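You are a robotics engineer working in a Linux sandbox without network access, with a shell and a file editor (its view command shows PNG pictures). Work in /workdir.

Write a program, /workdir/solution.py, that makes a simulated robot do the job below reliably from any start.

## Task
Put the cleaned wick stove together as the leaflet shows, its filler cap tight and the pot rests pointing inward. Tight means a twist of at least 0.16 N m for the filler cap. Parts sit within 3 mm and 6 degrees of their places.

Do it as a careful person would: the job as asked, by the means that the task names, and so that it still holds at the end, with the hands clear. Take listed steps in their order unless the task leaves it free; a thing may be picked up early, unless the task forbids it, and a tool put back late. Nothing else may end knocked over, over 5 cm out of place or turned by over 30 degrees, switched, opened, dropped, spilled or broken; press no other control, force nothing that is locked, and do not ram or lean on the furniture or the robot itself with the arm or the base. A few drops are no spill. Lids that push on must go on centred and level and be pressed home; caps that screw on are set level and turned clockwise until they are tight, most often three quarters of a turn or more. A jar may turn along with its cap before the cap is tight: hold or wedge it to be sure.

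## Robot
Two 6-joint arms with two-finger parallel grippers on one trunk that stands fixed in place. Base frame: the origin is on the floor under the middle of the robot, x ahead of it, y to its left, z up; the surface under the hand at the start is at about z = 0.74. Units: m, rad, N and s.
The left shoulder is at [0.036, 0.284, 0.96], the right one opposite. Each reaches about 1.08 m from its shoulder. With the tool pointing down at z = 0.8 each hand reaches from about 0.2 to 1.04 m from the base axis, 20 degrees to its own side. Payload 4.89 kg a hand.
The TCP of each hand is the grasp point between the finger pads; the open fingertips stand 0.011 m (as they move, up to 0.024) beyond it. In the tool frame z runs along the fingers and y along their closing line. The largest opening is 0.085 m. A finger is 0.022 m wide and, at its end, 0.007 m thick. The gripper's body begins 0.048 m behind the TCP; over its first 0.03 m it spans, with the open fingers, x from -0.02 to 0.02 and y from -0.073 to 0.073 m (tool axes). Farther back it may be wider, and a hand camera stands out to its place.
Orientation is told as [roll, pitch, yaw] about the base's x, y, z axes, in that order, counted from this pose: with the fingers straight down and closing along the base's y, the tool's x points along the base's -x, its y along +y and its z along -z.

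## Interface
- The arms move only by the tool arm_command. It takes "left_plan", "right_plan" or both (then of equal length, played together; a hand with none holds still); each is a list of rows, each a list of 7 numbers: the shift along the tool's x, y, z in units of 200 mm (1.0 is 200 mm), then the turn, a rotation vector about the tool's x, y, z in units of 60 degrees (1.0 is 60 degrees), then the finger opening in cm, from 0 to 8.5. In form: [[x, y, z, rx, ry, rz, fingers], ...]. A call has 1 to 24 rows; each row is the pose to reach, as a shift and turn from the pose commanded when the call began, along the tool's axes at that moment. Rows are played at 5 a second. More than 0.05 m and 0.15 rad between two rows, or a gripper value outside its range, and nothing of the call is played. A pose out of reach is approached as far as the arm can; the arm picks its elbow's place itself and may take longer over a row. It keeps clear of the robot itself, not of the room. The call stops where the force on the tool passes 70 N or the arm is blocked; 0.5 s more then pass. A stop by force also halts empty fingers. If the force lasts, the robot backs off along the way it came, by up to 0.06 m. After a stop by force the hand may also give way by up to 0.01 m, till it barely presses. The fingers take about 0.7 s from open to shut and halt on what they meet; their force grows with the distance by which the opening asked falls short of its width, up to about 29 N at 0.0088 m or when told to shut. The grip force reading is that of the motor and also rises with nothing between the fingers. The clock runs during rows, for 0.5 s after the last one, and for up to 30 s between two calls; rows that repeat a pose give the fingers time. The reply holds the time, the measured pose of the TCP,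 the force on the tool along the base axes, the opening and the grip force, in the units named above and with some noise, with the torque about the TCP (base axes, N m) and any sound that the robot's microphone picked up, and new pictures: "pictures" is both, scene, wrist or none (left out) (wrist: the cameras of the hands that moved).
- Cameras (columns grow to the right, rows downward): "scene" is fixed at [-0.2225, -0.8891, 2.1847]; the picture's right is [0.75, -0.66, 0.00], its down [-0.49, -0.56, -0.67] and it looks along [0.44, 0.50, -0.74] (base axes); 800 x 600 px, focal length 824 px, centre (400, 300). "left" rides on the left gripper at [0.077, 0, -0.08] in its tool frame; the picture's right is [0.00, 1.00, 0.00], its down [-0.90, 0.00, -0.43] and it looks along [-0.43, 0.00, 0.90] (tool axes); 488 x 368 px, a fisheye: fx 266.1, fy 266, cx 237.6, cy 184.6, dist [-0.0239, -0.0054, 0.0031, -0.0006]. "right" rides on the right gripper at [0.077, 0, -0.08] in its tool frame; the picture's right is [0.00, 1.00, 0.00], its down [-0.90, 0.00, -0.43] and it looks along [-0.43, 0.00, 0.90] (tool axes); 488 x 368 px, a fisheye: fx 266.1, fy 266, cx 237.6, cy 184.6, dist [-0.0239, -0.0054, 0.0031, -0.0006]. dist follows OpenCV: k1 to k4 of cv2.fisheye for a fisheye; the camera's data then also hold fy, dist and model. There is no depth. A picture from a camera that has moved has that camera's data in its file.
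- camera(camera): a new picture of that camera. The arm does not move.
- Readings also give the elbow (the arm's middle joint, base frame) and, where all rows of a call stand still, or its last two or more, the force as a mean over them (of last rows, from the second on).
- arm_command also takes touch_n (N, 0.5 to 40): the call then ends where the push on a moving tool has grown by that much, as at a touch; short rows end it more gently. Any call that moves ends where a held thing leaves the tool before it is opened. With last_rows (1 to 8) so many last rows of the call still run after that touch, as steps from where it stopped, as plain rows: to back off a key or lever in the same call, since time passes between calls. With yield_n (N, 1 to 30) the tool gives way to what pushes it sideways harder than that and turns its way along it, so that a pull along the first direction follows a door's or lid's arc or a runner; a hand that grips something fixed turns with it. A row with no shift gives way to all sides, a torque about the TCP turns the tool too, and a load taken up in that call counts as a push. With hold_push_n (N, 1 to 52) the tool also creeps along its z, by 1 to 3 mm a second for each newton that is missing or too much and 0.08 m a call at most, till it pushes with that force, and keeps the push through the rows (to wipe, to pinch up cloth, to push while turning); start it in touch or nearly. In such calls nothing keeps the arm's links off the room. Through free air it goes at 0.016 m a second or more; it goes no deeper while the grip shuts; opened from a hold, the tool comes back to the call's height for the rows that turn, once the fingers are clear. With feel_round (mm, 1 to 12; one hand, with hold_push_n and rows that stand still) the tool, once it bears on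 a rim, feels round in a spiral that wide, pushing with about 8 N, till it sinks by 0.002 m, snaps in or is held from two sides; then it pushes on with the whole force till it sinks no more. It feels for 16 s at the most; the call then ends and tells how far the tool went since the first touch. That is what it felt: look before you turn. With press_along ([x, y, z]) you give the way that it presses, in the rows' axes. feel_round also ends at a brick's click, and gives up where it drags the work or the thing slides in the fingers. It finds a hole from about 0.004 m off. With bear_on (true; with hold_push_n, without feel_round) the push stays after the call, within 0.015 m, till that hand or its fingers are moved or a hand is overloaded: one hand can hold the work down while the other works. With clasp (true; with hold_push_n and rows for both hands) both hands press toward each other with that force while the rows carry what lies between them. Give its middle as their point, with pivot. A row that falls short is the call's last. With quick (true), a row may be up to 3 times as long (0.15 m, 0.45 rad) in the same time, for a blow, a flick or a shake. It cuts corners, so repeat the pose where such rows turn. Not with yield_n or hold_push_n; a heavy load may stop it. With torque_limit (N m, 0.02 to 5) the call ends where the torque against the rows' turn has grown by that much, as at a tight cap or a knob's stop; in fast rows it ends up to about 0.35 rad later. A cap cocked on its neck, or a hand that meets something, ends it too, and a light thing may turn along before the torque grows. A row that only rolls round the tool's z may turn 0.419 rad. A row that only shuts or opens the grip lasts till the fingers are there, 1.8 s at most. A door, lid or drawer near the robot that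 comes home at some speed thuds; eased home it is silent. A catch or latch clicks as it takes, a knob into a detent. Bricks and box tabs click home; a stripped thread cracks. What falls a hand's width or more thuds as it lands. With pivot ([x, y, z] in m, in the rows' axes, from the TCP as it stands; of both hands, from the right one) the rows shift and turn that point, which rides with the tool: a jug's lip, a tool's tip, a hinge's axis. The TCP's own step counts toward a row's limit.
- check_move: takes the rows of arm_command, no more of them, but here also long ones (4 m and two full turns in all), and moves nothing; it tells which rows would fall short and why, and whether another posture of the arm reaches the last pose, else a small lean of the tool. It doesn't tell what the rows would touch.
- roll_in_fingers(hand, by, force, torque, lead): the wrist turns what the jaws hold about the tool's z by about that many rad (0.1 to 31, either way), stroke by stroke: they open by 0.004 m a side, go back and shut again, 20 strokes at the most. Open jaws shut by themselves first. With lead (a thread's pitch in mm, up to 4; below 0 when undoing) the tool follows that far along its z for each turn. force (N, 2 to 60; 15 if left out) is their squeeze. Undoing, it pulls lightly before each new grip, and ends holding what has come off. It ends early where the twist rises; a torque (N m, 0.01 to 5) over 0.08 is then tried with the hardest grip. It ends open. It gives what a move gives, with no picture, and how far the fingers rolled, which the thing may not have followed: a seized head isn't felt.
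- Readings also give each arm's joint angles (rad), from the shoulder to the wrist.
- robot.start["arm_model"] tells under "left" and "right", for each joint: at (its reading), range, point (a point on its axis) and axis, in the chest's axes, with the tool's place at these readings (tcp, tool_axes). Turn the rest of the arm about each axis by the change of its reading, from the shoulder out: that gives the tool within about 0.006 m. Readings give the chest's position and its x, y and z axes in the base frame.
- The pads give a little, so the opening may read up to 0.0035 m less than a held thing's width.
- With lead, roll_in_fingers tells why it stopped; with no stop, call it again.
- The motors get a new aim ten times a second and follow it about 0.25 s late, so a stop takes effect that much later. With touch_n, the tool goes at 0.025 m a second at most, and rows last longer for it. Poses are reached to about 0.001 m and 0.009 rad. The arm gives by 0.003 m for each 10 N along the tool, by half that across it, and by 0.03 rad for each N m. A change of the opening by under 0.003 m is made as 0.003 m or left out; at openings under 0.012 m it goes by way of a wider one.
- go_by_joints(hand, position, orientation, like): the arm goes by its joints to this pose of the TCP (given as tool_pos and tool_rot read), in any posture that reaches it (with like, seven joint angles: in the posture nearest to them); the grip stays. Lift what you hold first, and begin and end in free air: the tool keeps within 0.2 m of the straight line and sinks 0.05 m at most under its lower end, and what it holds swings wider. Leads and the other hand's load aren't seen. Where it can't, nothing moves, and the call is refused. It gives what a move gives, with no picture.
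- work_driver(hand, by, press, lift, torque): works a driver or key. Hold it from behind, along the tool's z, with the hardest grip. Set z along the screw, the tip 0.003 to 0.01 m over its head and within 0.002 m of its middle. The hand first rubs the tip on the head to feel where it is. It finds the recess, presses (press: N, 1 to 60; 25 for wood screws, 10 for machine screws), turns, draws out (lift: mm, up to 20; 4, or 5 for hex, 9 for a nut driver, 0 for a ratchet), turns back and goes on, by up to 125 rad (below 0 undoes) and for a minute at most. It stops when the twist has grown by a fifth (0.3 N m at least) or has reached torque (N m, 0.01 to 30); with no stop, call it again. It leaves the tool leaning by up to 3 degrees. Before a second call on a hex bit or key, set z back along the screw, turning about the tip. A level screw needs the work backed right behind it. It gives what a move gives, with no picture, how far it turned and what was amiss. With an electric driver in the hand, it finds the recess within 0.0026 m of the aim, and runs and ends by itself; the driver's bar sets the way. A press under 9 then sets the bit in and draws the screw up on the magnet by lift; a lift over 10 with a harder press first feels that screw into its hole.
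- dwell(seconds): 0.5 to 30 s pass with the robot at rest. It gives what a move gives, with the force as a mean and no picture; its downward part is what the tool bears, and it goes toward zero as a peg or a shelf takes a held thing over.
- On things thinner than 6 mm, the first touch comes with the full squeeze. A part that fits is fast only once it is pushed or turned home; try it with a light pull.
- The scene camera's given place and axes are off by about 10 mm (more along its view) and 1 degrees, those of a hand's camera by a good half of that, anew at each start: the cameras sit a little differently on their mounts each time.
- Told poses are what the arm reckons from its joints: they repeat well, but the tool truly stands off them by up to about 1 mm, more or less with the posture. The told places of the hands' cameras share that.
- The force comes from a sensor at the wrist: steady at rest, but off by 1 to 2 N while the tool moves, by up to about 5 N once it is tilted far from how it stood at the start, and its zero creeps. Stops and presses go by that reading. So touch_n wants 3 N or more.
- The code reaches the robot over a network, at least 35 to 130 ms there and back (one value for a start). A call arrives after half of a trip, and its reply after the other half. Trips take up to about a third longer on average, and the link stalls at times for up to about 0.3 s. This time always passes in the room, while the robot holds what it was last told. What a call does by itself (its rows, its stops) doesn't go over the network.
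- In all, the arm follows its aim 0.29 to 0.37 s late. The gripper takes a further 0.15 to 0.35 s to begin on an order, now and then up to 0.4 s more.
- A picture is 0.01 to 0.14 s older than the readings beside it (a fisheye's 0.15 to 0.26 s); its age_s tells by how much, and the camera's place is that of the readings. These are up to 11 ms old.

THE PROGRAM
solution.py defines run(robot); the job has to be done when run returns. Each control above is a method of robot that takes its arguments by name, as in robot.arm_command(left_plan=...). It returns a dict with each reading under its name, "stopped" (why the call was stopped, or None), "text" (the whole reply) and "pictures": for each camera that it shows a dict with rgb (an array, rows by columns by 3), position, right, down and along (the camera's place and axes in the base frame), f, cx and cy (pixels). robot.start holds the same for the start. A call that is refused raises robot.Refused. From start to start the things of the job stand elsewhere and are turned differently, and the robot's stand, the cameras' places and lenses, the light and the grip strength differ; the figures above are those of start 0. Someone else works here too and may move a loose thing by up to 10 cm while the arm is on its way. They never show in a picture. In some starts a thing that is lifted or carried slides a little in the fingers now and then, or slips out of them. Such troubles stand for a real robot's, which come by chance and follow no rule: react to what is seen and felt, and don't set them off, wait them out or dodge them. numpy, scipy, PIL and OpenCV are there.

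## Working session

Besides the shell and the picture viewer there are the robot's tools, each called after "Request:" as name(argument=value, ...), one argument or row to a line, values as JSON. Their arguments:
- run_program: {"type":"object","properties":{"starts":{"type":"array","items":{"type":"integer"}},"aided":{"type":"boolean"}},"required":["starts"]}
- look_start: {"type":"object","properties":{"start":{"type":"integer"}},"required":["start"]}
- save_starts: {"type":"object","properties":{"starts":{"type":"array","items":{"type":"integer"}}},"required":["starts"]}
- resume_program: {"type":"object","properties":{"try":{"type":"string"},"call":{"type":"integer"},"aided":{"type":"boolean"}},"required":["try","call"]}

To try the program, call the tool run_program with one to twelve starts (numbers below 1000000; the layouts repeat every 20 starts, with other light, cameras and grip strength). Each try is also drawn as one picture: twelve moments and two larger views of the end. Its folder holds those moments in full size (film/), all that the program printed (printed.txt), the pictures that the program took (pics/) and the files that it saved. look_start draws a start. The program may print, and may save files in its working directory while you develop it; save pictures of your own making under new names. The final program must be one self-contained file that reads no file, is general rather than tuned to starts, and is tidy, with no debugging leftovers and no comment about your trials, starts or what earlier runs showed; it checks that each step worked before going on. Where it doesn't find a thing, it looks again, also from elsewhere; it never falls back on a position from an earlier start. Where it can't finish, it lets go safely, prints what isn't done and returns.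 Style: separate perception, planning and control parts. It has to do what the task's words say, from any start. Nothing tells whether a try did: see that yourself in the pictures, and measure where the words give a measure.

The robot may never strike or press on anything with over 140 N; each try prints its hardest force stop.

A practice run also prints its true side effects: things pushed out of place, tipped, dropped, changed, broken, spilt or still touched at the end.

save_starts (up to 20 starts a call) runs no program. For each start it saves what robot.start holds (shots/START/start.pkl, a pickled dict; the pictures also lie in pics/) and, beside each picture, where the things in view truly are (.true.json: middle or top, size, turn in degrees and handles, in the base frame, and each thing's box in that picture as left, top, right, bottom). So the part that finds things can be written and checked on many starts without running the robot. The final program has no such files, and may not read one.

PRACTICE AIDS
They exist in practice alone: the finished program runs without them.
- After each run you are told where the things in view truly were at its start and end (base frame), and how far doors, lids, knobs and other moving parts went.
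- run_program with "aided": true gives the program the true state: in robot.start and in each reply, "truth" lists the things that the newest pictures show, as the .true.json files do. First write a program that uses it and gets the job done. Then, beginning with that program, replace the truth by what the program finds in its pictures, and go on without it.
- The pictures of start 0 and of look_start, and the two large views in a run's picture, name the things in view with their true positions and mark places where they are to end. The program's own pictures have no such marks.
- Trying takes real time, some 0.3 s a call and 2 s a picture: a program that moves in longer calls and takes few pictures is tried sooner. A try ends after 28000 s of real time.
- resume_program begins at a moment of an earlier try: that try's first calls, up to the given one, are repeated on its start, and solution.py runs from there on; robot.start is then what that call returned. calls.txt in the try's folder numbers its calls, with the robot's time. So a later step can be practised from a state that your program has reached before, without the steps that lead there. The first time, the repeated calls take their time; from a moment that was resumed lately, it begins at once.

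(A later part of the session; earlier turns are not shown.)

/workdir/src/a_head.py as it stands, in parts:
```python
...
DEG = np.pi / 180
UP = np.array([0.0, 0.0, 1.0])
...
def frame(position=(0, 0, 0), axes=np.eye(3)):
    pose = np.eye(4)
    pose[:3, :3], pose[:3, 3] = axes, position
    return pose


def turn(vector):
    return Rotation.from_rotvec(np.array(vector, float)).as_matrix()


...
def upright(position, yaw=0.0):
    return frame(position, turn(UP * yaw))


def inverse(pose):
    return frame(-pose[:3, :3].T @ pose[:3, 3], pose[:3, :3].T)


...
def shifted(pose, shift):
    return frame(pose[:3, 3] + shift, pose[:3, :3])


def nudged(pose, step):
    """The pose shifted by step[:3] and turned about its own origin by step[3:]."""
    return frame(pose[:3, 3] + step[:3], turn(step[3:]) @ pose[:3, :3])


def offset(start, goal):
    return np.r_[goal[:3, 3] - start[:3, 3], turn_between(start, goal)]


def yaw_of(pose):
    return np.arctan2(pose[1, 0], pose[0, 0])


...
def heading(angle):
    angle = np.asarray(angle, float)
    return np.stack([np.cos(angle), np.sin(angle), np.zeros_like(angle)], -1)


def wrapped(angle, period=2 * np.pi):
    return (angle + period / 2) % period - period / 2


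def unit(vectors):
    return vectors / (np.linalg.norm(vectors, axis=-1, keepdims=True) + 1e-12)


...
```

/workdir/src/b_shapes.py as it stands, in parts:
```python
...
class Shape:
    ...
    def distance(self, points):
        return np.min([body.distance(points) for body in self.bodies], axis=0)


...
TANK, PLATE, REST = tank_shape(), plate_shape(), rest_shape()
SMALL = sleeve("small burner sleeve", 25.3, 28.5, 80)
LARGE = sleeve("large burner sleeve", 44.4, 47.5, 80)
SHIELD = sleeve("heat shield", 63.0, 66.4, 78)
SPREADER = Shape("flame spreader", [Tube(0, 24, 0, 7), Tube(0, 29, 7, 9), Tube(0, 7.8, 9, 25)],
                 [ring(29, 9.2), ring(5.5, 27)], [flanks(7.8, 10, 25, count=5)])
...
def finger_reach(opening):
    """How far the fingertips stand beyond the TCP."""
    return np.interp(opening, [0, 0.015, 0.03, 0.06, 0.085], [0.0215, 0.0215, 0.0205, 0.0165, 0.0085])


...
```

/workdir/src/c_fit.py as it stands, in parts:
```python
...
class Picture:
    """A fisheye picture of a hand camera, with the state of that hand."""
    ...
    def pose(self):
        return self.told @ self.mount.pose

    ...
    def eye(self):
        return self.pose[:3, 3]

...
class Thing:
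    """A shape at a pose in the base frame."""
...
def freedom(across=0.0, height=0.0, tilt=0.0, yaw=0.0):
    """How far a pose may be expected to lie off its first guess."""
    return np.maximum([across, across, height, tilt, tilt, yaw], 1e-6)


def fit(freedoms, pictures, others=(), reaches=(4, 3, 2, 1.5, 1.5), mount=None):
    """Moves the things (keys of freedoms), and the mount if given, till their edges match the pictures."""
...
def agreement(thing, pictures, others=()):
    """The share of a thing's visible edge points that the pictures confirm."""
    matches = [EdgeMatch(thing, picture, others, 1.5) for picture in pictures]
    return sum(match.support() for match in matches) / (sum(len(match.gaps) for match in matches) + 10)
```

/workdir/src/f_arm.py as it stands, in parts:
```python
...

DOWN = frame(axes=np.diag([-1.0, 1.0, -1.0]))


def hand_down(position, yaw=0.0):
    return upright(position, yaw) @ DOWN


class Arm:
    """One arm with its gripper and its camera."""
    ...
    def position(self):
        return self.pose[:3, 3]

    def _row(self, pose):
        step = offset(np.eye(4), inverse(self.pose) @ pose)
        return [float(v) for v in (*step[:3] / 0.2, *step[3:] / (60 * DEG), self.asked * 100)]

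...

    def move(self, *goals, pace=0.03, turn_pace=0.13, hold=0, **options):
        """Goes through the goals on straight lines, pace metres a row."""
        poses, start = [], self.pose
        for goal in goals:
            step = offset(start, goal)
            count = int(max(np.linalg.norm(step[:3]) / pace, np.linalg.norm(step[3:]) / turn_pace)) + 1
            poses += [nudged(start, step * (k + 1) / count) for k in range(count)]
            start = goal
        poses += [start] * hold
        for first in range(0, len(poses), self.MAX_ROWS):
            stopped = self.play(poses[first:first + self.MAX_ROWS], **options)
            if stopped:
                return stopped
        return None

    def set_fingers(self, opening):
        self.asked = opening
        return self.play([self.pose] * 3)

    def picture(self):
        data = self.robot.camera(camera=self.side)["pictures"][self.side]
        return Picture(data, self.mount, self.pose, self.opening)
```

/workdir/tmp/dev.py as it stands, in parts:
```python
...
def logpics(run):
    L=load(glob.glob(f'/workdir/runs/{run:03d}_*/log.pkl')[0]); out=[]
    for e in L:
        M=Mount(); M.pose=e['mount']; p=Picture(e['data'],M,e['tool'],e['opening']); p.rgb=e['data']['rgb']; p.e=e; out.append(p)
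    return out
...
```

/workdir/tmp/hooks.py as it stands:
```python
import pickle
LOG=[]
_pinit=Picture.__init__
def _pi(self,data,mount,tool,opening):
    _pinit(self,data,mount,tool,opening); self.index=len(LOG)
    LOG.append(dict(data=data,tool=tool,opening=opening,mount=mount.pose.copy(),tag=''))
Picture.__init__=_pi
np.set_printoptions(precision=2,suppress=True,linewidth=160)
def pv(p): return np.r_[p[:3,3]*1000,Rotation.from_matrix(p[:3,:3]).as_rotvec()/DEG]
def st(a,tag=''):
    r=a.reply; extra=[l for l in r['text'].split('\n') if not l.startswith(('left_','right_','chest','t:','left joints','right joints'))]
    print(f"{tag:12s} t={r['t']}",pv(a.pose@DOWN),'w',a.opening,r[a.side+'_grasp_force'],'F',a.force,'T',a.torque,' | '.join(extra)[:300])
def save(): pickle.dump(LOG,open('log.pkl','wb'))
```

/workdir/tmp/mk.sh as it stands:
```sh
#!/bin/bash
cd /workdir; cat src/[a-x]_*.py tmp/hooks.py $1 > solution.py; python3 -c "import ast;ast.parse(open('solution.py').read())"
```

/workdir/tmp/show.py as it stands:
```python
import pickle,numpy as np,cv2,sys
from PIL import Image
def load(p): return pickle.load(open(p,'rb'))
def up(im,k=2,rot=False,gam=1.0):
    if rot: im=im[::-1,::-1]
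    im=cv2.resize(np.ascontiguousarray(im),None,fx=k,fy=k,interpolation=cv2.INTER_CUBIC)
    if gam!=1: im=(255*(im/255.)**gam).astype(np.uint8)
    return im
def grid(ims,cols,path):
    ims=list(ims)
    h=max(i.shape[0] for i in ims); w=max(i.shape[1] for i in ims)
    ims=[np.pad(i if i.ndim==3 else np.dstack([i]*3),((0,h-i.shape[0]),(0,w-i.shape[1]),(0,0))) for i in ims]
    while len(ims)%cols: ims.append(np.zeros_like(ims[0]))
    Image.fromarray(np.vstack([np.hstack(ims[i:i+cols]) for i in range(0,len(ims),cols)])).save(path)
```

View /workdir/tmp/a.png

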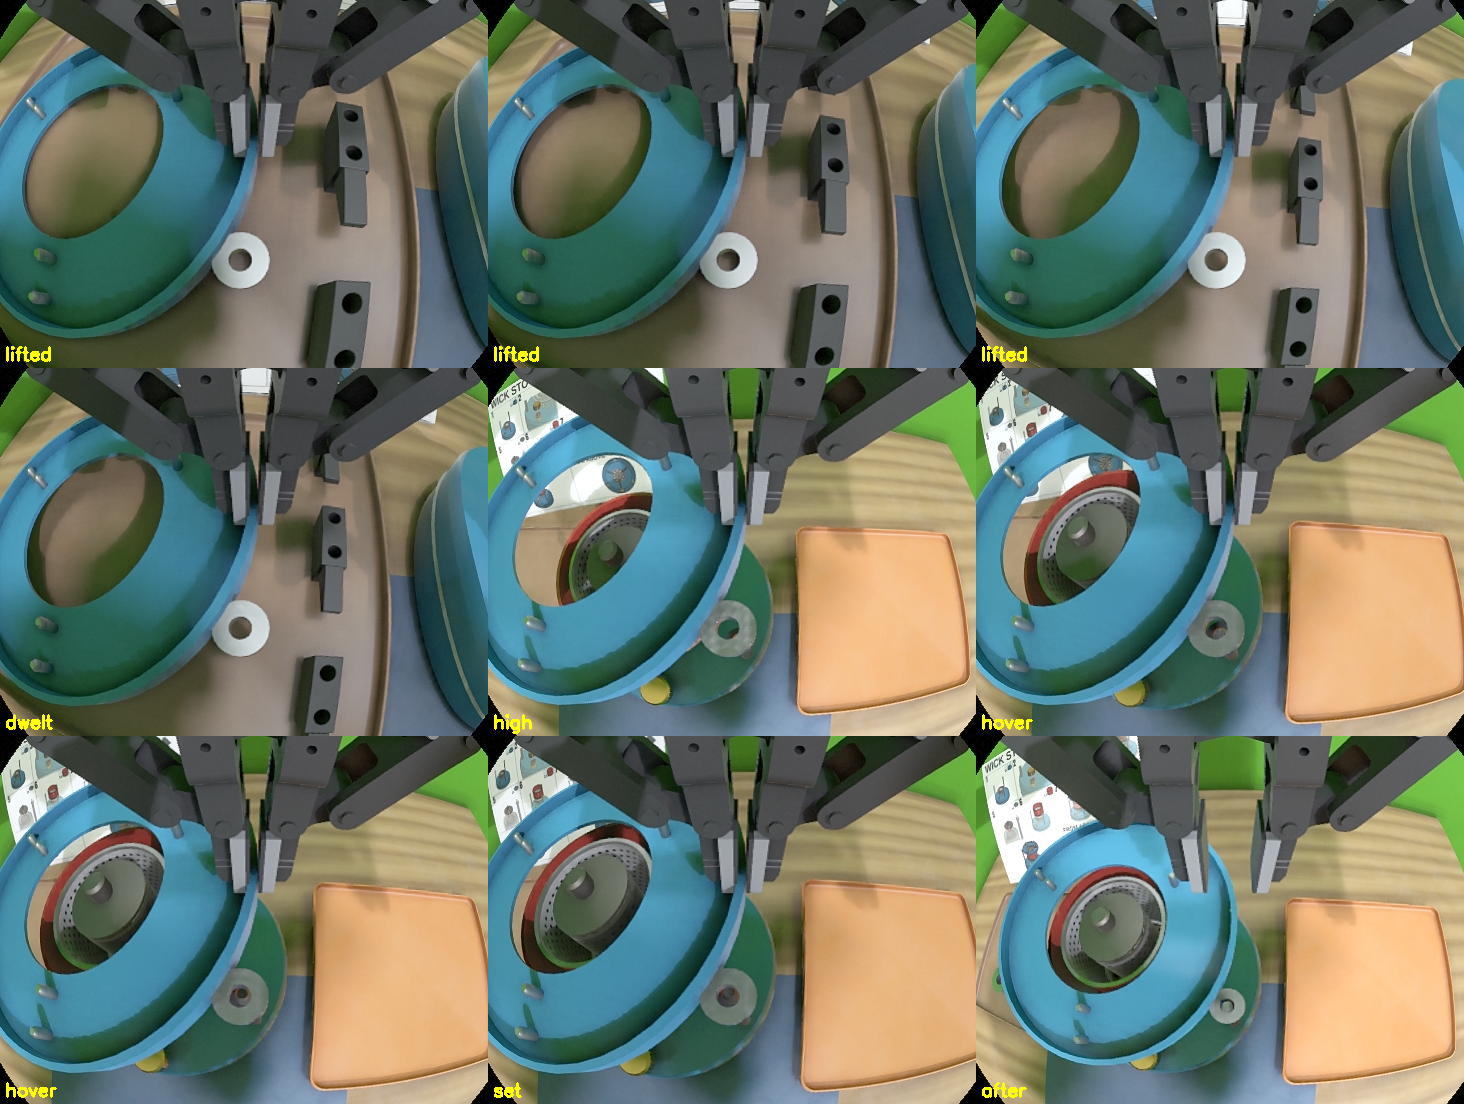

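```bash
cd /workdir; cat > tmp/e4.py <<'EOF'
def run(robot):
    try: go(robot)
    finally: save()
def look(R,fr,others=(),tag='',reaches=(6,4,3,2,1.5,1.5)):
    p=R.picture(); LOG[-1]['tag']=tag; fit(fr,[p],others,reaches)
    LOG[-1]['things']=[(t.shape.name,t.pose.copy()) for t in list(fr)+[o for o in others if o not in fr]]
    for t in fr: print('   ',tag,p.index,t.shape.name,pv(t.pose),'agree %.2f'%agreement(t,[p],list(fr)+list(others)))
    return p
def via(L,goal,z,**k):
    y0=yaw_of(L.pose@DOWN); 
    L.move(shifted(L.pose,UP*max(0,z-L.position[2])),shifted(goal,UP*(z-goal[2,3])),goal,hold=2,**k)
def go(robot):
    R=Arm(robot,'right'); R.move(shifted(R.pose,UP*0.05),hand_down([0.45,-0.35,1.05]))
    L=Arm(robot,'left'); L.mount.pose=nudged(np.eye(4),np.array([2.1,4.06,4.33,-9.13,-2.28,-5.34])*1e-3)
    tank=Thing(TANK,upright([0.6115,0.0876,0.7405],1.1*DEG))
    placed=[Thing(s,shifted(tank.pose,UP*h)) for s,h in ((SMALL,0.11),(LARGE,0.11),(SHIELD,0.11),(SPREADER,0.183))]
    part=Thing(PLATE,upright([0.612,0.419,0.7445],6.7*DEG))
    L.asked=0.055
    grip=hand_down(heading(300*DEG)*0.0797+UP*(0.004+0.020),30*DEG); g=lambda: part.pose@grip
    for h in (0.1,0.04):
        via(L,shifted(tank.pose,UP*(0.1925+h))@grip,1.06)
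        look(L,{tank:freedom(0.003,0.001,0,2*DEG)},placed,tag='tank')
    print(robot.check_move(left_plan=[L._row(nudged(L.pose,np.array([0,0,0,0,0,a]))) for a in (1,2,3)]))
    via(L,shifted(g(),UP*0.06),1.03)
    look(L,{part:freedom(0.003,0.001,0,2*DEG)},tag='before')
    L.move(shifted(g(),UP*0.02),hold=1); s=L.move(g(),pace=0.005,touch_n=5,hold=2); st(L,'down')
    L.set_fingers(0); st(L,'shut')
    look(L,{part:freedom(0.003,0.001,3*DEG,2*DEG)},tag='gripped')
    hold=inverse(L.pose)@part.pose
    for dz in (0.02,0.02):
        L.move(shifted(L.pose,UP*dz),pace=0.005,hold=4); st(L,'lifted')
        part.pose=L.pose@hold
        look(L,{part:freedom(0.003,0.005,5*DEG,2*DEG)},tag='lifted',reaches=(12,8,6,4,3,2,1.5)); hold=inverse(L.pose)@part.pose
    tgt=lambda h: shifted(tank.pose,UP*(0.1925+h))@inverse(hold)
    high=tgt(0.06)
    L.move(shifted(L.pose,UP*(high[2,3]-L.position[2])),high,pace=0.02,hold=2); part.pose=L.pose@hold; st(L,'high')
    look(L,{part:freedom(0.003,0.002,5*DEG,2*DEG)},placed,tag='high'); hold=inverse(L.pose)@part.pose
    for h in (0.02,):
        L.move(tgt(h),pace=0.015,hold=2); part.pose=L.pose@hold; st(L,'hover')
        look(L,{part:freedom(0.002,0.001,2*DEG,1*DEG)},placed,tag='hover'); hold=inverse(L.pose)@part.pose
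    L.move(tgt(h),hold=2)
    s=L.move(tgt(-0.004),pace=0.002,touch_n=6,hold=0); st(L,'set'); part.pose=L.pose@hold; print('  in tank frame',pv(inverse(tank.pose)@part.pose))
    look(L,{part:freedom(0.002,0.002,2*DEG,1*DEG)},placed,tag='set')
    L.set_fingers(0.05); st(L,'open')
    L.move(shifted(L.pose,UP*0.05),pace=0.008,hold=2); st(L,'up')
    look(L,{part:freedom(0.002,0.002,2*DEG,1*DEG)},placed,tag='after'); print('  in tank frame',pv(inverse(tank.pose)@part.pose))
    plate=part; placed+=[tank,plate]
    for at,seat,flip in (((0.709,0.277),60,0),((0.627,0.279),300,0),((0.545,0.281),180,1)):
        part=Thing(REST,upright([*at,0.7445],-1.4*DEG)); grip=hand_down([0,0,0.010+0.0215],flip*np.pi)
        L.asked=0.035
        if flip: via(L,hand_down([*at,1.0],-90*DEG),1.03)
        via(L,shifted(g(),UP*0.05),1.03 if not flip else 1.0); print(L.joints)
        look(L,{part:freedom(0.003,0.001,0,3*DEG)},tag='before')
        L.move(shifted(g(),UP*0.025),hold=1); s=L.move(g(),pace=0.005,touch_n=5,hold=2); st(L,'down')
        L.set_fingers(0); st(L,'shut')
        look(L,{part:freedom(0.002,0.001,2*DEG,2*DEG)},tag='gripped'); hold=inverse(L.pose)@part.pose
        L.move(shifted(L.pose,UP*0.04),pace=0.01,hold=2); st(L,'lifted'); part.pose=L.pose@hold
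        look(L,{part:freedom(0.002,0.001,2*DEG,2*DEG)},tag='lifted'); hold=inverse(L.pose)@part.pose
        tgt=lambda h: plate.pose@upright(heading(seat*DEG)*0.0735+UP*(0.003+h),seat*DEG)@inverse(hold)
        if flip: via(L,hand_down([*at,1.0],-90*DEG),1.0)
        via(L,tgt(0.04),1.02); part.pose=L.pose@hold; print(L.joints)
        for h in (0.04,0.018):
            L.move(tgt(h),pace=0.015,hold=2); part.pose=L.pose@hold; st(L,'hover')
            look(L,{part:freedom(0.001,0.001,1*DEG,1*DEG),plate:freedom(0.002,0.001,0.3*DEG,1*DEG)},placed,tag='hover'); hold=inverse(L.pose)@part.pose
        L.move(tgt(h),hold=2)
        s=L.move(tgt(-0.004),pace=0.002,touch_n=4,hold=0); st(L,'set'); part.pose=L.pose@hold; print('  in plate frame',pv(inverse(plate.pose)@part.pose))
        L.set_fingers(0.03); st(L,'open')
        L.move(shifted(L.pose,UP*0.04),pace=0.008,hold=2); st(L,'up')
        look(L,{part:freedom(0.002,0.002,2*DEG,2*DEG),plate:freedom(0.002,0.001,0.3*DEG,1*DEG)},placed,tag='after'); print('  in plate frame',pv(inverse(plate.pose)@part.pose))
        placed.append(part)
    L.move(shifted(L.pose,UP*0.05))
EOF
tmp/mk.sh tmp/e4.py
```

```text
(no output)
```

Request:
resume_program(
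  try="009_start3",
  call=372,
)

```text
start 3: the program crashed; ended at 714 s after 69 calls; force stops 0; side effects: none; picture: runs/012_start3/film.png
truly, at the start (base frame, m): stove tank middle [0.612, 0.088, 0.842], turned -88.0 degrees; small burner sleeve middle [0.533, -0.12, 0.784], turned 180.0 degrees; large burner sleeve middle [0.665, -0.138, 0.784], turned 180.0 degrees; flame spreader middle [0.354, -0.147, 0.753], turned 68.0 degrees; heat shield middle [0.66, -0.282, 0.783], turned 180.0 degrees; top plate middle [0.622, 0.42, 0.752], turned -83.0 degrees; pot rest middle [0.533, 0.281, 0.757], turned -1.0 degrees; pot rest middle [0.615, 0.279, 0.757], turned -1.0 degrees; pot rest middle [0.697, 0.277, 0.757], turned -1.0 degrees; filler cap middle [0.525, -0.325, 0.752], turned 180.0 degrees; orange tray middle [0.615, -0.22, 0.747], turned -90.0 degrees; brown tray middle [0.619, 0.387, 0.747], turned -91.0 degrees; stove leaflet middle [0.901, 0.338, 0.873], turned -85.0 degrees
truly, at the end (base frame, m): stove tank middle [0.612, 0.088, 0.842], turned -89.0 degrees; small burner sleeve middle [0.612, 0.087, 0.89], turned -178.0 degrees; large burner sleeve middle [0.612, 0.09, 0.89], turned -179.0 degrees; flame spreader middle [0.613, 0.088, 0.936], turned 74.0 degrees; heat shield middle [0.606, 0.098, 0.893], turned 179.0 degrees; top plate middle [0.633, 0.403, 0.752], turned -83.0 degrees; pot rest middle [0.533, 0.281, 0.757], turned -1.0 degrees; pot rest middle [0.921, -0.169, 0.753], turned -142.0 degrees; pot rest middle [0.635, 0.137, 0.936], turned 63.0 degrees; filler cap middle [0.511, 0.086, 0.82], turned 180.0 degrees; brown tray middle [0.619, 0.387, 0.747], turned -91.0 degrees; stove leaflet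 middle [0.901, 0.338, 0.873], turned -85.0 degrees; orange tray middle [0.615, -0.22, 0.747], turned -90.0 degrees
0.15 -58.74] agree 0.64
    hover 19 top plate [610.64  87.52 925.51   0.89  -0.42   1.86] agree 0.18
hover        t=695.3 [648.2   24.4  981.4    0.83   0.02 -57.81] w 0.014 35.9 F [ 0.75 -0.69 -0.56] T [ 0.06  0.1  -0.02] 
    hover 20 pot rest [649.19  24.44 945.83   0.87   0.09 -58.16] agree 0.64
    hover 20 top plate [611.19  87.06 925.45   0.89  -0.41   2.33] agree 0.15
set          t=699.8 [650.5   25.1  960.1    1.34   0.08 -57.3 ] w 0.014 35.3 F [ 0.7 -0.6  0.6] T [ 0.11  0.06 -0.01] stopped in row 11 (left hand): the force on the tool changed by as much as was asked; the commanded pose now lies on the row's line, as far along as the tool got
  in plate frame [ 37.86 -63.23  -0.23   0.36   0.05 -59.98]
open         t=701.6 [649.6   25.5  960.2    1.34   0.09 -56.78] w 0.0304 0.1 F [ 0.53 -0.69  0.54] T [ 0.12  0.08 -0.01] heard: thud
up           t=703.6 [ 649.5    25.6  1000.5     1.34    0.09  -56.78] w 0.0304 0.0 F [ 0.29 -0.37 -0.11] T [ 0.11  0.04 -0.04] 
    after 21 pot rest [652.63  24.58 925.05   1.57   0.82 -58.26] agree 0.06
    after 21 top plate [610.84  87.4  925.74   0.9   -0.44   2.35] agree 0.19
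  in plate frame [ 39.18 -64.48   0.     0.54   0.73 -60.62]
[ 0.01  0.05  0.    1.89  1.94  1.57 -3.06]
    before 22 pot rest [545.95 280.41 744.46   0.    -0.    -1.08] agree 0.68
Traceback (most recent call last):
  File "solution.py", line 503, in run
    try: go(robot)
         ~~^^^^^^^
  File "solution.py", line 555, in go
    L.move(shifted(g(),UP*0.025),hold=1); s=L.move(g(),pace=0.005,touch_n=5,hold=2); st(L,'down')
                                            ~~~~~~^^^^^^^^^^^^^^^^^^^^^^^^^^^^^^^^^
  File "solution.py", line 475, in move
    stopped = self.play(poses[first:first + self.MAX_ROWS], **options)
  File "solution.py", line 463, in play
    return self._read(self.robot.arm_command(**{self.side + "_plan": [self._row(p) for p in poses]}, **options))
                      ~~~~~~~~~~~~~~~~~~~~~~^^^^^^^^^^^^^^^^^^^^^^^^^^^^^^^^^^^^^^^^^^^^^^^^^^^^^^^^^^^^^^^^^^^
Refused: row 1 steps farther than a row can; nothing moved
```

```bash
cd /workdir; cat runs/012_start3/printed.txt | cut -c1-170 | sed 's/stopped in row.*/STOP/'; grep check_move -A3 runs/012_start3/calls.txt | head -2; sed -n 3p runs/012_start3/printed.txt
```

```text
    tank 0 stove tank [612.88  87.8  740.61  -0.    -0.     1.27] agree 0.54
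    tank 1 stove tank [612.67  87.62 740.78  -0.    -0.     1.27] agree 0.55
{'stopped': None, 'text': 'left hand would fall short: row 3 (row 3: joint 6 at its end (1 is at the shoulder); short by 0.002 m and 0.89 rad; another posture of the arm 
    before 2 top plate [612.61 419.19 744.89  -0.    -0.     6.71] agree 0.78
down         t=626.1 [660.1  354.6  769.6    0.04  -0.11  36.9 ] w 0.0552 0.1 F [ 0.71 -0.46  0.42] T [ 0.07  0.08 -0.02] 
shut         t=627.9 [660.   354.8  770.     0.11  -0.15  36.78] w 0.0379 35.3 F [ 0.59 -0.17  1.55] T [0.2  0.34 0.09] 
    gripped 3 top plate [613.1  418.72 745.99   0.85   0.26   6.83] agree 0.71
lifted       t=630.4 [659.9  354.9  789.3   -0.22  -0.07  36.9 ] w 0.0379 35.5 F [ 0.55 -0.34 -2.85] T [-0.09 -0.02 -0.01] 
    lifted 4 top plate [613.55 418.52 763.84  -0.64   0.13   6.85] agree 0.68
lifted       t=632.9 [660.2  354.9  809.5   -0.22  -0.07  36.9 ] w 0.0379 35.2 F [ 0.64 -0.44 -2.96] T [-0.06  0.04 -0.04] 
    lifted 5 top plate [613.45 417.89 784.01  -0.66   0.15   6.85] agree 0.67
high         t=634.7 [660.4  354.2  924.1    0.15  -0.07  36.9 ] w 0.0 29.1 F [ 0.7 -0.6  0.1] T [ 0.1   0.11 -0.01] STOP
    high 6 top plate [613.45 417.43 899.27  -2.58   0.77   6.98] agree 0.09
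hover        t=641.0 [653.7   18.6  975.3    2.58  -1.69  31.03] w 0.0 29.0 F [ 0.3 -0.2  0.4] T [ 0.05  0.05 -0.01] 
    hover 7 top plate [614.84  86.92 952.68  -2.21  -1.09   1.64] agree 0.14
set          t=645.6 [651.2   18.3  947.7    5.11  -1.55  30.51] w 0.0 29.2 F [ 0.3 -0.5  0.8] T [0.11 0.05 0.01] 
  in tank frame [ -0.07   0.18 187.71   0.18  -0.3   -0.1 ]
    set 8 top plate [612.2   87.74 928.21  -0.43  -0.54   0.87] agree 0.15
open         t=647.5 [651.2   18.   948.5    5.22  -1.52  30.57] w 0.0508 0.2 F [ 1.49 -2.12  1.92] T [0.18 0.12 0.02] 
up           t=649.9 [651.5   18.   997.4    5.16  -1.54  30.51] w 0.05 0.1 F [ 0.38 -0.23 -0.46] T [ 0.04  0.06 -0.02] 
    after 9 top plate [611.78  87.65 927.08   0.92  -0.47   0.47] agree 0.17
  in tank frame [ -0.89   0.05 186.31   0.92  -0.48  -0.8 ]
[ 0.01  0.61  0.    1.63  2.23  1.57 -0.01]
    before 10 pot rest [709.61 277.   744.58   0.     0.    -1.23] agree 0.62
down         t=657.8 [709.8  276.9  776.5   -0.23   0.29  -1.03] w 0.0349 0.0 F [ 0.5  -0.15  0.71] T [ 0.01  0.08 -0.01] 
shut         t=659.4 [709.8  276.9  776.5   -0.23   0.29  -1.03] w 0.014 35.9 F [ 0.5  -0.21  0.79] T [0.01 0.08 0.  ] 
    gripped 11 pot rest [709.74 277.07 744.81  -0.21  -0.27  -1.41] agree 0.61
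lifted       t=661.5 [709.3  277.   816.5   -0.23   0.17  -1.03] w 0.014 35.4 F [ 0.3  -0.33 -0.97] T [ 0.08  0.04 -0.03] 
    lifted 12 pot rest [709.35 276.91 784.6   -0.03  -0.21  -1.46] agree 0.66
[0.23 0.37 0.   1.49 1.87 1.58 1.28]
hover        t=667.2 [ 647.3   151.1  1002.8     0.27   -0.82   61.08] w 0.014 35.3 F [ 0.68 -0.23 -0.48] T [0.07 0.12 0.  ] 
    hover 13 pot rest [647.91 151.56 971.24   0.84  -0.96  60.97] agree 0.31
    hover 13 top plate [610.92  86.6  926.45   0.9   -0.47   1.08] agree 0.19
hover        t=668.8 [645.3  149.6  980.9   -0.3   -0.67  61.19] w 0.014 35.6 F [ 0.94 -0.6  -0.7 ] T [ 0.1   0.09 -0.01] 
    hover 14 pot rest [645.98 149.85 949.58   0.34  -0.81  61.08] agree 0.33
    hover 14 top plate [611.29  86.92 926.22   0.92  -0.46   1.07] agree 0.18
set          t=672.5 [646.7  150.3  966.2   -0.14  -1.06  61.07] w 0.014 36.1 F [ 0.2 -0.1  0.9] T [0.01 0.06 0.02] STOP
  in plate frame [37.46 63.24  7.35 -0.09 -0.3  59.91]
open         t=674.1 [646.7  150.4  966.2   -0.14  -1.06  61.07] w 0.0304 0.0 F [ 0.64 -0.33  0.67] T [0.1  0.07 0.01] 
up           t=676.4 [ 646.3   150.4  1005.9    -0.14   -1.06   61.07] w 0.0304 0.1 F [ 0.22 -0.12 -0.12] T [ 0.    0.04 -0.06] 
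    after 15 pot rest [645.85 151.74 934.35  -0.7   -2.09  59.07] agree 0.21
    after 15 top plate [611.4   86.78 925.63   0.91  -0.46   1.19] agree 0.19
  in plate frame [35.85 64.36  7.41 -1.31 -1.2  57.91]
[ 0.01  0.46  0.    1.89  2.34  1.57 -0.01]
    before 16 pot rest [627.59 278.79 744.37   0.     0.    -1.07] agree 0.71
down         t=684.1 [627.   278.8  779.5    0.4   -0.23  -0.69] w 0.0356 0.5 F [-0.79 -1.53  6.86] T [ 0.11  0.07 -0.02] STOP
shut         t=685.9 [627.   278.7  779.6    0.4   -0.12  -0.69] w 0.014 35.6 F [ 0.61 -0.39  0.87] T [ 0.11  0.17 -0.01] 
    gripped 17 pot rest [627.89 279.07 744.25   0.13  -0.2   -0.61] agree 0.65
lifted       t=688.0 [627.2  278.9  819.2    0.4   -0.23  -0.69] w 0.014 35.7 F [ 0.49 -0.19 -0.77] T [ 0.06  0.07 -0.05] 
    lifted 18 pot rest [627.99 279.06 783.73   0.24  -0.25  -1.04] agree 0.67
[ 0.41  0.53  0.    1.25  1.78  1.59 -0.61]
hover        t=693.8 [ 648.7    23.9  1003.6     1.28   -0.03  -58.33] w 0.014 36.1 F [ 0.67 -0.59 -0.71] T [ 0.08  0.08 -0.01] 
    hover 19 pot rest [649.85  24.24 967.86   1.21   0.15 -58.74] agree 0.64
    hover 19 top plate [610.64  87.52 925.51   0.89  -0.42   1.86] agree 0.18
hover        t=695.3 [648.2   24.4  981.4    0.83   0.02 -57.81] w 0.014 35.9 F [ 0.75 -0.69 -0.56] T [ 0.06  0.1  -0.02] 
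    hover 20 pot rest [649.19  24.44 945.83   0.87   0.09 -58.16] agree 0.64
    hover 20 top plate [611.19  87.06 925.45   0.89  -0.41   2.33] agree 0.15
set          t=699.8 [650.5   25.1  960.1    1.34   0.08 -57.3 ] w 0.014 35.3 F [ 0.7 -0.6  0.6] T [ 0.11  0.06 -0.01] STOP
  in plate frame [ 37.86 -63.23  -0.23   0.36   0.05 -59.98]
open         t=701.6 [649.6   25.5  960.2    1.34   0.09 -56.78] w 0.0304 0.1 F [ 0.53 -0.69  0.54] T [ 0.12  0.08 -0.01] heard: thud
up           t=703.6 [ 649.5    25.6  1000.5     1.34    0.09  -56.78] w 0.0304 0.0 F [ 0.29 -0.37 -0.11] T [ 0.11  0.04 -0.04] 
    after 21 pot rest [652.63  24.58 925.05   1.57   0.82 -58.26] agree 0.06
    after 21 top plate [610.84  87.4  925.74   0.9   -0.44   2.35] agree 0.19
  in plate frame [ 39.18 -64.48   0.     0.54   0.73 -60.62]
[ 0.01  0.05  0.    1.89  1.94  1.57 -3.06]
    before 22 pot rest [545.95 280.41 744.46   0.    -0.    -1.08] agree 0.68
Traceback (most recent call last):
  File "solution.py", line 503, in run
    try: go(robot)
         ~~^^^^^^^
  File "solution.py", line 555, in go
    L.move(shifted(g(),UP*0.025),hold=1); s=L.move(g(),pace=0.005,touch_n=5,hold=2); st(L,'down')
                                            ~~~~~~^^^^^^^^^^^^^^^^^^^^^^^^^^^^^^^^^
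  File "solution.py", line 475, in move
    stopped = self.play(poses[first:first + self.MAX_ROWS], **options)
  File "solution.py", line 463, in play
    return self._read(self.robot.arm_command(**{self.side + "_plan": [self._row(p) for p in poses]}, **options))
                      ~~~~~~~~~~~~~~~~~~~~~~^^^^^^^^^^^^^^^^^^^^^^^^^^^^^^^^^^^^^^^^^^^^^^^^^^^^^^^^^^^^^^^^^^^
Refused: row 1 steps farther than a row can; nothing moved
378 617.7 s check_move
379 623.0 s arm_command
{'stopped': None, 'text': 'left hand would fall short: row 3 (row 3: joint 6 at its end (1 is at the shoulder); short by 0.002 m and 0.89 rad; another posture of the arm reaches the last pose)', 'left hand would fall short': 'row 3 (row 3: joint 6 at its end (1 is at the shoulder); short by 0.002 m and 0.89 rad; another posture of the arm reaches the last pose)', 'pictures': {}}
```

```bash
cd /workdir; sed -n 383,394p runs/012_start3/calls.txt; cat > tmp/e5.py <<'EOF'
def run(robot):
    try: go(robot)
    finally: save()
def go(robot):
    L=Arm(robot,'left'); L.asked=0; p0=L.pose.copy(); st(L,'start')
    for pace in (0.01,0.02,0.03,0.04):
        for d in ([0,0,0.04],[0.04,0,0],[0,0.04,0]):
            s=L.move(shifted(p0,d),p0,shifted(p0,d),p0,pace=pace+1e-4,hold=2); st(L,f'{pace}')
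            if s: L.picture(); return
    L.picture()
    for k in range(6):
        s=L.move(shifted(L.pose,UP*0.035),pace=0.01,hold=2); st(L,'up')
        if s: L.picture(); return
    L.picture()
EOF
tmp/mk.sh tmp/e5.py
```

```text
383 627.9 s arm_command
384 628.0 s camera
385 630.4 s arm_command
386 630.5 s camera
387 632.9 s arm_command
388 633.0 s camera
389 634.7 s arm_command
390 634.7 s camera
391 640.2 s arm_command
392 641.0 s arm_command
393 641.1 s camera
394 642.3 s arm_command
```

Request:
resume_program(
  try="012_start3",
  call=387,
)

```text
start 3: the program ran to its end; ended at 678 s after 20 calls; force stops 0; side effects: stove plate is still touched; picture: runs/013_start3/film.png
truly, at the start (base frame, m): stove tank middle [0.612, 0.088, 0.842], turned -88.0 degrees; small burner sleeve middle [0.533, -0.12, 0.784], turned 180.0 degrees; large burner sleeve middle [0.665, -0.138, 0.784], turned 180.0 degrees; flame spreader middle [0.354, -0.147, 0.753], turned 68.0 degrees; heat shield middle [0.66, -0.282, 0.783], turned 180.0 degrees; top plate middle [0.622, 0.42, 0.752], turned -83.0 degrees; pot rest middle [0.533, 0.281, 0.757], turned -1.0 degrees; pot rest middle [0.615, 0.279, 0.757], turned -1.0 degrees; pot rest middle [0.697, 0.277, 0.757], turned -1.0 degrees; filler cap middle [0.525, -0.325, 0.752], turned 180.0 degrees; orange tray middle [0.615, -0.22, 0.747], turned -90.0 degrees; brown tray middle [0.619, 0.387, 0.747], turned -91.0 degrees; stove leaflet middle [0.901, 0.338, 0.873], turned -85.0 degrees
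truly, at the end (base frame, m): stove tank middle [0.612, 0.088, 0.842], turned -89.0 degrees; small burner sleeve middle [0.612, 0.087, 0.89], turned -178.0 degrees; large burner sleeve middle [0.612, 0.09, 0.89], turned -179.0 degrees; flame spreader middle [0.613, 0.088, 0.936], turned 74.0 degrees; heat shield middle [0.612, 0.088, 0.889], turned 179.0 degrees; top plate middle [0.623, 0.42, 0.995], turned -83.0 degrees; pot rest middle [0.533, 0.281, 0.757], turned -1.0 degrees; pot rest middle [0.615, 0.279, 0.757], turned -1.0 degrees; pot rest middle [0.697, 0.277, 0.757], turned -1.0 degrees; filler cap middle [0.511, 0.086, 0.82], turned 180.0 degrees; brown tray middle [0.619, 0.387, 0.747], turned -91.0 degrees; stove leaflet middle [0.901, 0.338, 0.873], turned -85.0 degrees; orange tray middle [0.615, -0.22, 0.747], turned -90.0 degrees
start        t=632.9 [660.2  354.8  809.5   -0.17  -0.06  36.9 ] w 0.0379 35.4 F [ 0.64 -0.44 -2.96] T [-0.06  0.04 -0.04] 
0.01         t=637.2 [660.3  354.9  809.7   -0.17  -0.06  36.9 ] w 0.0379 36.0 F [ 0.68 -0.39 -2.36] T [-0.08 -0.06  0.01] 
0.01         t=641.4 [660.7  355.2  808.6   -0.17  -0.06  36.9 ] w 0.0379 35.8 F [ 0.85 -0.29 -2.27] T [-0.09  0.01 -0.02] 
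0.01         t=645.6 [659.8  354.5  809.9   -0.17  -0.06  36.9 ] w 0.0379 36.3 F [ 0.41 -0.39 -2.28] T [-0.09 -0.07 -0.03] 
0.02         t=648.3 [660.7  354.7  809.3   -0.17  -0.06  36.9 ] w 0.0379 36.3 F [ 0.67 -0.2  -2.31] T [-0.08 -0.08  0.01] 
0.02         t=650.9 [659.8  355.   809.7    0.22   0.26  36.78] w 0.0379 36.6 F [ 0.39 -0.42 -2.52] T [-0.03 -0.04 -0.04] 
0.02         t=653.6 [660.2  354.6  809.7   -0.2   -0.31  36.73] w 0.0379 35.6 F [ 0.34 -0.37 -2.14] T [-0.16 -0.07 -0.01] 
0.03         t=656.2 [660.3  354.5  809.8   -0.2   -0.31  36.73] w 0.0379 36.1 F [ 0.82 -0.59 -2.54] T [-0.03 -0.02  0.  ] 
0.03         t=658.9 [659.7  355.1  808.8   -0.07   0.22  37.18] w 0.0379 35.9 F [ 0.31 -0.57 -2.44] T [-0.02 -0.02 -0.02] 
0.03         t=661.5 [660.7  355.5  810.1   -0.31   0.02  36.73] w 0.0379 35.9 F [ 0.49 -0.41 -2.61] T [-0.16 -0.09 -0.03] 
0.04         t=663.3 [660.3  354.4  809.5   -0.39  -0.13  37.18] w 0.0379 35.3 F [ 1.06 -0.22 -2.47] T [-0.1  -0.02 -0.02] 
0.04         t=665.2 [660.2  354.5  809.4   -0.06  -0.02  36.73] w 0.0379 35.7 F [ 0.3  -0.44 -2.28] T [-0.04  0.01 -0.01] 
0.04         t=667.2 [660.   355.   808.9   -0.06  -0.02  36.73] w 0.0379 35.5 F [ 0.44 -0.57 -2.22] T [-0.04 -0.07 -0.03] 
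up           t=669.1 [659.7  354.9  844.5   -0.09   0.09  36.73] w 0.0379 35.5 F [ 0.37 -0.36 -2.73] T [-0.09 -0.05 -0.04] 
up           t=670.9 [659.6  355.1  879.4   -0.09   0.09  36.73] w 0.0379 35.8 F [ 0.41 -0.38 -2.51] T [-0.09 -0.09 -0.03] 
up           t=672.8 [659.6  354.9  914.2   -0.09   0.09  36.73] w 0.0379 36.2 F [ 0.43 -0.42 -2.62] T [-0.09 -0.07 -0.03] 
up           t=674.6 [659.6  354.7  949.4   -0.06  -0.02  36.73] w 0.0379 36.2 F [ 0.51 -0.05 -2.59] T [-0.11 -0.03 -0.04] 
up           t=676.5 [659.2  354.9  984.5   -0.06  -0.02  36.73] w 0.0379 35.8 F [ 0.18 -0.28 -2.73] T [-0.11 -0.06 -0.05] 
up           t=678.3 [ 659.4   355.   1019.1    -0.09    0.09   36.73] w 0.0379 35.4 F [ 0.76 -0.41 -2.66] T [-0.08 -0.06 -0.02]
```

```bash
cd /workdir; python3 - <<'EOF'
exec(open('tmp/dev.py').read())
P=logpics(13); Q=logpics(12)
q=Q[5]; hold=inverse(q.tool)@q.e['things'][0][1]; ims=[]
for p in [q]+P:
    t=Thing(PLATE,p.tool@hold); fit({t:freedom(0.005,0.01,5*DEG,2*DEG)},[p],(),(16,12,8,6,4,3,2,1.5,1.5))
    print(pv(inverse(p.tool@hold)@t.pose),agreement(t,[p])); ims.append(up(p.rgb,1,True,0.7))
ims.append(up(Q[6].rgb,1,True,0.7))
grid(ims,2,'tmp/a.png')
EOF
```

```text
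[-0.   -0.   -0.01 -0.    0.    0.  ] 0.6680442629210419
[-4.22 -4.39  1.56 -0.12  0.42 -0.19] 0.669935579909566
[-4.02 -4.53 -3.62 -1.54 -0.72 -0.16] 0.6538446659049538
```

View /workdir/tmp/a.png

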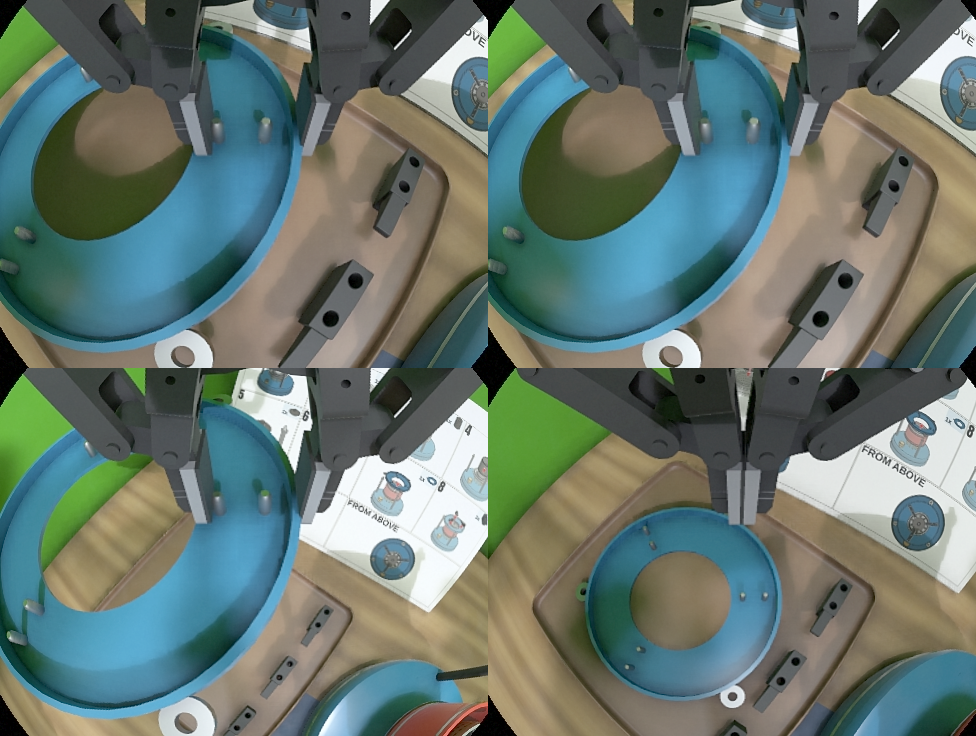

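```bash
cd /workdir; python3 - <<'EOF'
exec(open('tmp/dev.py').read())
for i in range(20):
    s=load(f'shots/{i}/start.pkl')
    print(i,s['chest position'],np.round(s['chest axes'][0],3),s['left_tool_pos'],s['left_tool_rot'],s['right_tool_pos'],s['right_tool_rot'],s['left_grip_width'])
print(s['arm_model']['left']); print(s.keys())
EOF
```

```text
0 [0.0, -0.0002, 0.9599] [ 1. -0.  0.] [0.5222, 0.204, 1.109] [0.0, 0.0, 0.0] [0.5785, -0.3555, 1.0117] [0.0, 0.0, -0.001] 0.0853
1 [-0.0, -0.0001, 0.9599] [ 1. -0.  0.] [0.5883, 0.3418, 1.1022] [0.0, 0.0, -0.002] [0.5567, -0.064, 1.0824] [0.002, 0.0, -0.002] 0.0853
2 [0.0, 0.0, 0.96] [ 1. -0.  0.] [0.505, 0.3256, 1.0909] [0.0, 0.0, 0.0] [0.6432, -0.2462, 1.0736] [0.0, 0.0, 0.0] 0.0852
3 [0.0001, -0.0001, 0.9601] [ 1. -0.  0.] [0.5603, 0.2374, 1.0493] [0.0, 0.0, 0.0] [0.5196, -0.209, 1.0531] [0.0, 0.0, 0.0] 0.0853
4 [-0.0001, 0.0001, 0.9601] [ 1. -0.  0.] [0.6563, 0.2967, 1.0796] [0.0, 0.0, -0.002] [0.5914, -0.2983, 1.0634] [0.0, 0.0, -0.002] 0.0852
5 [0.0001, -0.0001, 0.9602] [ 1. -0.  0.] [0.5723, 0.217, 1.0658] [0.0, 0.0, -0.002] [0.6502, -0.3397, 1.0708] [0.0, 0.0, 0.0] 0.0852
6 [-0.0001, -0.0001, 0.9601] [ 1. -0.  0.] [0.5697, 0.2808, 1.028] [-0.002, 0.0, -0.002] [0.5468, -0.1227, 1.0965] [0.002, -0.002, -0.002] 0.0853
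7 [0.0001, -0.0001, 0.96] [ 1. -0.  0.] [0.5787, 0.2851, 1.0396] [0.0, 0.0, 0.0] [0.5935, -0.1534, 1.1112] [0.0, 0.0, 0.0] 0.0851
8 [-0.0, -0.0001, 0.9598] [1. 0. 0.] [0.5291, 0.3895, 1.0588] [0.0, 0.0, 0.0] [0.5465, -0.1235, 1.1167] [-0.001, 0.002, -0.002] 0.0851
9 [-0.0, 0.0, 0.9601] [ 1. -0.  0.] [0.5555, 0.237, 1.0102] [-0.002, 0.0, 0.002] [0.6413, -0.2398, 1.0492] [0.0, 0.0, 0.0] 0.0852
10 [-0.0001, 0.0001, 0.9599] [1. 0. 0.] [0.6315, 0.2214, 1.0783] [0.0, 0.0, 0.0] [0.4949, -0.2633, 1.0477] [0.0, 0.0, 0.002] 0.0853
11 [0.0, -0.0001, 0.96] [ 1. -0.  0.] [0.6557, 0.4299, 1.0334] [0.0, 0.0, 0.0] [0.6357, -0.1666, 1.0669] [0.0, 0.0, 0.0] 0.0853
12 [0.0001, -0.0001, 0.96] [ 1. -0.  0.] [0.6533, 0.2365, 1.0292] [0.0, 0.0, 0.0] [0.5551, -0.3389, 1.1006] [0.0, 0.0, -0.001] 0.0851
13 [0.0001, -0.0001, 0.96] [ 1. -0.  0.] [0.6354, 0.1777, 1.0142] [0.0, 0.0, 0.0] [0.6205, -0.3036, 1.1073] [0.0, 0.0, 0.0] 0.0853
14 [-0.0002, -0.0002, 0.9602] [ 1. -0.  0.] [0.5495, 0.4047, 1.0941] [0.0, 0.0, 0.0] [0.5535, -0.087, 1.0965] [0.002, -0.002, -0.002] 0.0853
15 [-0.0001, 0.0, 0.9602] [ 1. -0.  0.] [0.6007, 0.3326, 1.0389] [-0.002, 0.002, 0.0] [0.5748, -0.1756, 1.0498] [0.0, 0.0, 0.0] 0.0852
16 [-0.0001, -0.0002, 0.9599] [ 1. -0.  0.] [0.663, 0.2899, 1.0258] [0.0, 0.0, -0.002] [0.6663, -0.2562, 1.0741] [0.0, 0.002, 0.0] 0.0852
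17 [-0.0001, 0.0001, 0.9599] [ 1. -0.  0.] [0.5313, 0.1778, 1.0316] [0.0, 0.002, -0.001] [0.6668, -0.3126, 1.062] [0.0, -0.002, 0.0] 0.0851
18 [0.0001, 0.0001, 0.9601] [ 1. -0.  0.] [0.5253, 0.3442, 1.0563] [0.002, 0.0, -0.003] [0.5441, -0.1347, 1.0479] [0.0, 0.0, 0.0] 0.0851
19 [0.0, 0.0002, 0.9601] [ 1. -0.  0.] [0.614, 0.3793, 1.023] [0.0, 0.0, 0.0] [0.5364, -0.162, 1.0249] [0.0, 0.0, -0.002] 0.0851
{'at': [-0.17122, 0.15097, 0.0, 1.71828, 1.86977, 1.57027, -0.17157], 'range': [[-2.96706, 2.96706], [-1.65806, 1.95477], [0.0, 0.0], [0.03491, 2.86234], [-1.15192, 4.76475], [-2.96706, 2.96706], [-3.05433, 3.05433]], 'point': [[0.06, 0.42, 0.0], [0.0835, 0.284, 0.0], [0.0835, 0.284, 0.0], [0.1242, 0.424, 0.4202], [0.4934, 0.4879, 0.3049], [0.515, 0.3627, 0.3049], [0.6136, 0.3797, 0.205]], 'axis': [[0.0, 0.0, -1.0], [-0.1704, 0.9854, 0.0], [0.0, 0.0, 0.0], [-0.1704, 0.9854, 0.0], [0.1704, -0.9854, 0.0], [0.9854, 0.1704, 0.0007], [-0.0008, 0.0005, 1.0]], 'slides': [False, False, False, False, False, False, False], 'tcp': [0.6137, 0.3796, 0.063], 'tool_axes': [[-1.0, 0.0003, -0.0008], [0.0003, 1.0, -0.0005], [0.0008, -0.0005, -1.0]]}
dict_keys(['stopped', 'text', 't', 'left_tool_pos', 'left_tool_rot', 'left_wrist_force', 'left_ft_torque', 'left_grip_width', 'left_grasp_force', 'left_joint angles', 'left_elbow', 'right_tool_pos', 'right_tool_rot', 'right_wrist_force', 'right_ft_torque', 'right_grip_width', 'right_grasp_force', 'right_joint angles', 'right_elbow', 'chest position', 'chest axes', 'pictures', 'arm_model'])
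```

```bash
cd /workdir; cat > src/e_paths.py <<'EOF'
# ======================================================================================
# Planning: hand poses and paths
# ======================================================================================

DOWN = frame(axes=np.diag([-1.0, 1.0, -1.0]))
SHOULDERS = {"left": np.array([0.036, 0.284]), "right": np.array([0.036, -0.284])}
CAMERA_PLACE = np.array([0.077, 0.0, -0.08])
CAMERA_AXIS = np.array([-0.43, 0.0, 0.90])
WRIST_RANGE = 3.05


def hand_down(position, yaw=0.0):
    return upright(position, yaw) @ DOWN


def lean_and_yaw(tool):
    """Splits a tool's orientation into a turn about the vertical and a lean that follows it."""
    along = -tool[:3, 2]
    lean = unit(np.cross(UP, along)) * np.arccos(np.clip(along[2], -1, 1))
    return lean, yaw_of(frame(axes=turn(-lean)) @ tool @ DOWN)


def bearing(side, tool):
    x, y = tool[:2, 3] - SHOULDERS[side]
    return np.arctan2(y, x)


def wrist_angle(side, tool):
    """About where the last joint stands for this pose."""
    return wrapped(lean_and_yaw(tool)[1] - bearing(side, tool))


def straight_path(side, start, goal, pace, turn_pace):
    """Poses on the line from start to goal; the wrist turns the way that stays within its range."""
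    (lean, yaw), (last_lean, _) = lean_and_yaw(start), lean_and_yaw(goal)
    swing = wrist_angle(side, goal) + bearing(side, goal) - wrist_angle(side, start) - bearing(side, start)
    shift, bend = goal[:3, 3] - start[:3, 3], last_lean - lean
    count = int(max(np.linalg.norm(shift) / pace, (abs(swing) + np.linalg.norm(bend)) / turn_pace)) + 1
    return [frame(start[:3, 3] + k * shift, turn(lean + k * bend) @ turn(UP * (yaw + k * swing))) @ DOWN
            for k in np.arange(1, count + 1) / count]


def view_of(point, distance, yaw=0.0, pitch=0.0):
    """The tool pose whose camera looks at the point from that distance."""
    axes = turn(UP * yaw) @ turn([0, pitch, 0]) @ DOWN[:3, :3]
    return frame(point - axes @ (CAMERA_PLACE + distance * CAMERA_AXIS), axes)


EOF
python3 - <<'EOF'
import re
s=open('/workdir/src/f_arm.py').read()
s=s.replace('''DOWN = frame(axes=np.diag([-1.0, 1.0, -1.0]))


def hand_down(position, yaw=0.0):
    return upright(position, yaw) @ DOWN


''','')
s=s.replace('''            step = offset(start, goal)
            count = int(max(np.linalg.norm(step[:3]) / pace, np.linalg.norm(step[3:]) / turn_pace)) + 1
            poses += [nudged(start, step * (k + 1) / count) for k in range(count)]
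''','''            poses += straight_path(self.side, start, goal, pace, turn_pace)
''')
s=s.replace("pace=0.03,","pace=0.04,")
open('/workdir/src/f_arm.py','w').write(s)
s=open('/workdir/src/b_shapes.py').read()
s=s.replace("[0.0215, 0.0215, 0.0205, 0.0165, 0.0085]","[0.024, 0.024, 0.023, 0.019, 0.011]")
open('/workdir/src/b_shapes.py','w').write(s)
EOF
cat > tmp/e6.py <<'EOF'
def run(robot):
    try: go(robot)
    finally: save()
def go(robot):
    arms={s:Arm(robot,s) for s in ('left','right')}
    sign={'left':1,'right':-1}
    truth=lambda t:{x['name']:x for x in t}
    tank=truth(robot.start['truth']).get('stove tank')
    for s,a in arms.items():
        print(a.move(shifted(a.pose,UP*max(0,1.08-a.position[2])),hand_down([0.36,0.45*sign[s],1.12])))
    def pic(a,tag):
        r=robot.camera(camera=a.side); Picture(r['pictures'][a.side],a.mount,a.pose,a.opening); LOG[-1].update(tag=tag,side=a.side,truth=r['truth']); return truth(r['truth'])
    for s,a in arms.items():
        for x,y in ((0.44,0.33),(0.62,0.33),(0.62,0.1),(0.44,0.1)):
            stop=a.move(hand_down([x,0.05+sign[s]*y,1.06]),hold=2); tank=pic(a,'survey').get('stove tank',tank)
            if stop: st(a)
        for yaw,pitch in ((0,0),(0,25),(60,0),(-40,-22),(-70,0),(-130,0)):
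            stop=a.move(view_of(np.r_[tank['centre'][:2],0.865],0.26,yaw*sign[s]*DEG,pitch*DEG),hold=2); tank=pic(a,'calib').get('stove tank',tank)
            if stop: st(a)
        a.move(shifted(a.pose,UP*0.05),hand_down([0.36,0.45*sign[s],1.12]))
EOF
tmp/mk.sh tmp/e6.py
```

```text
(no output)
```

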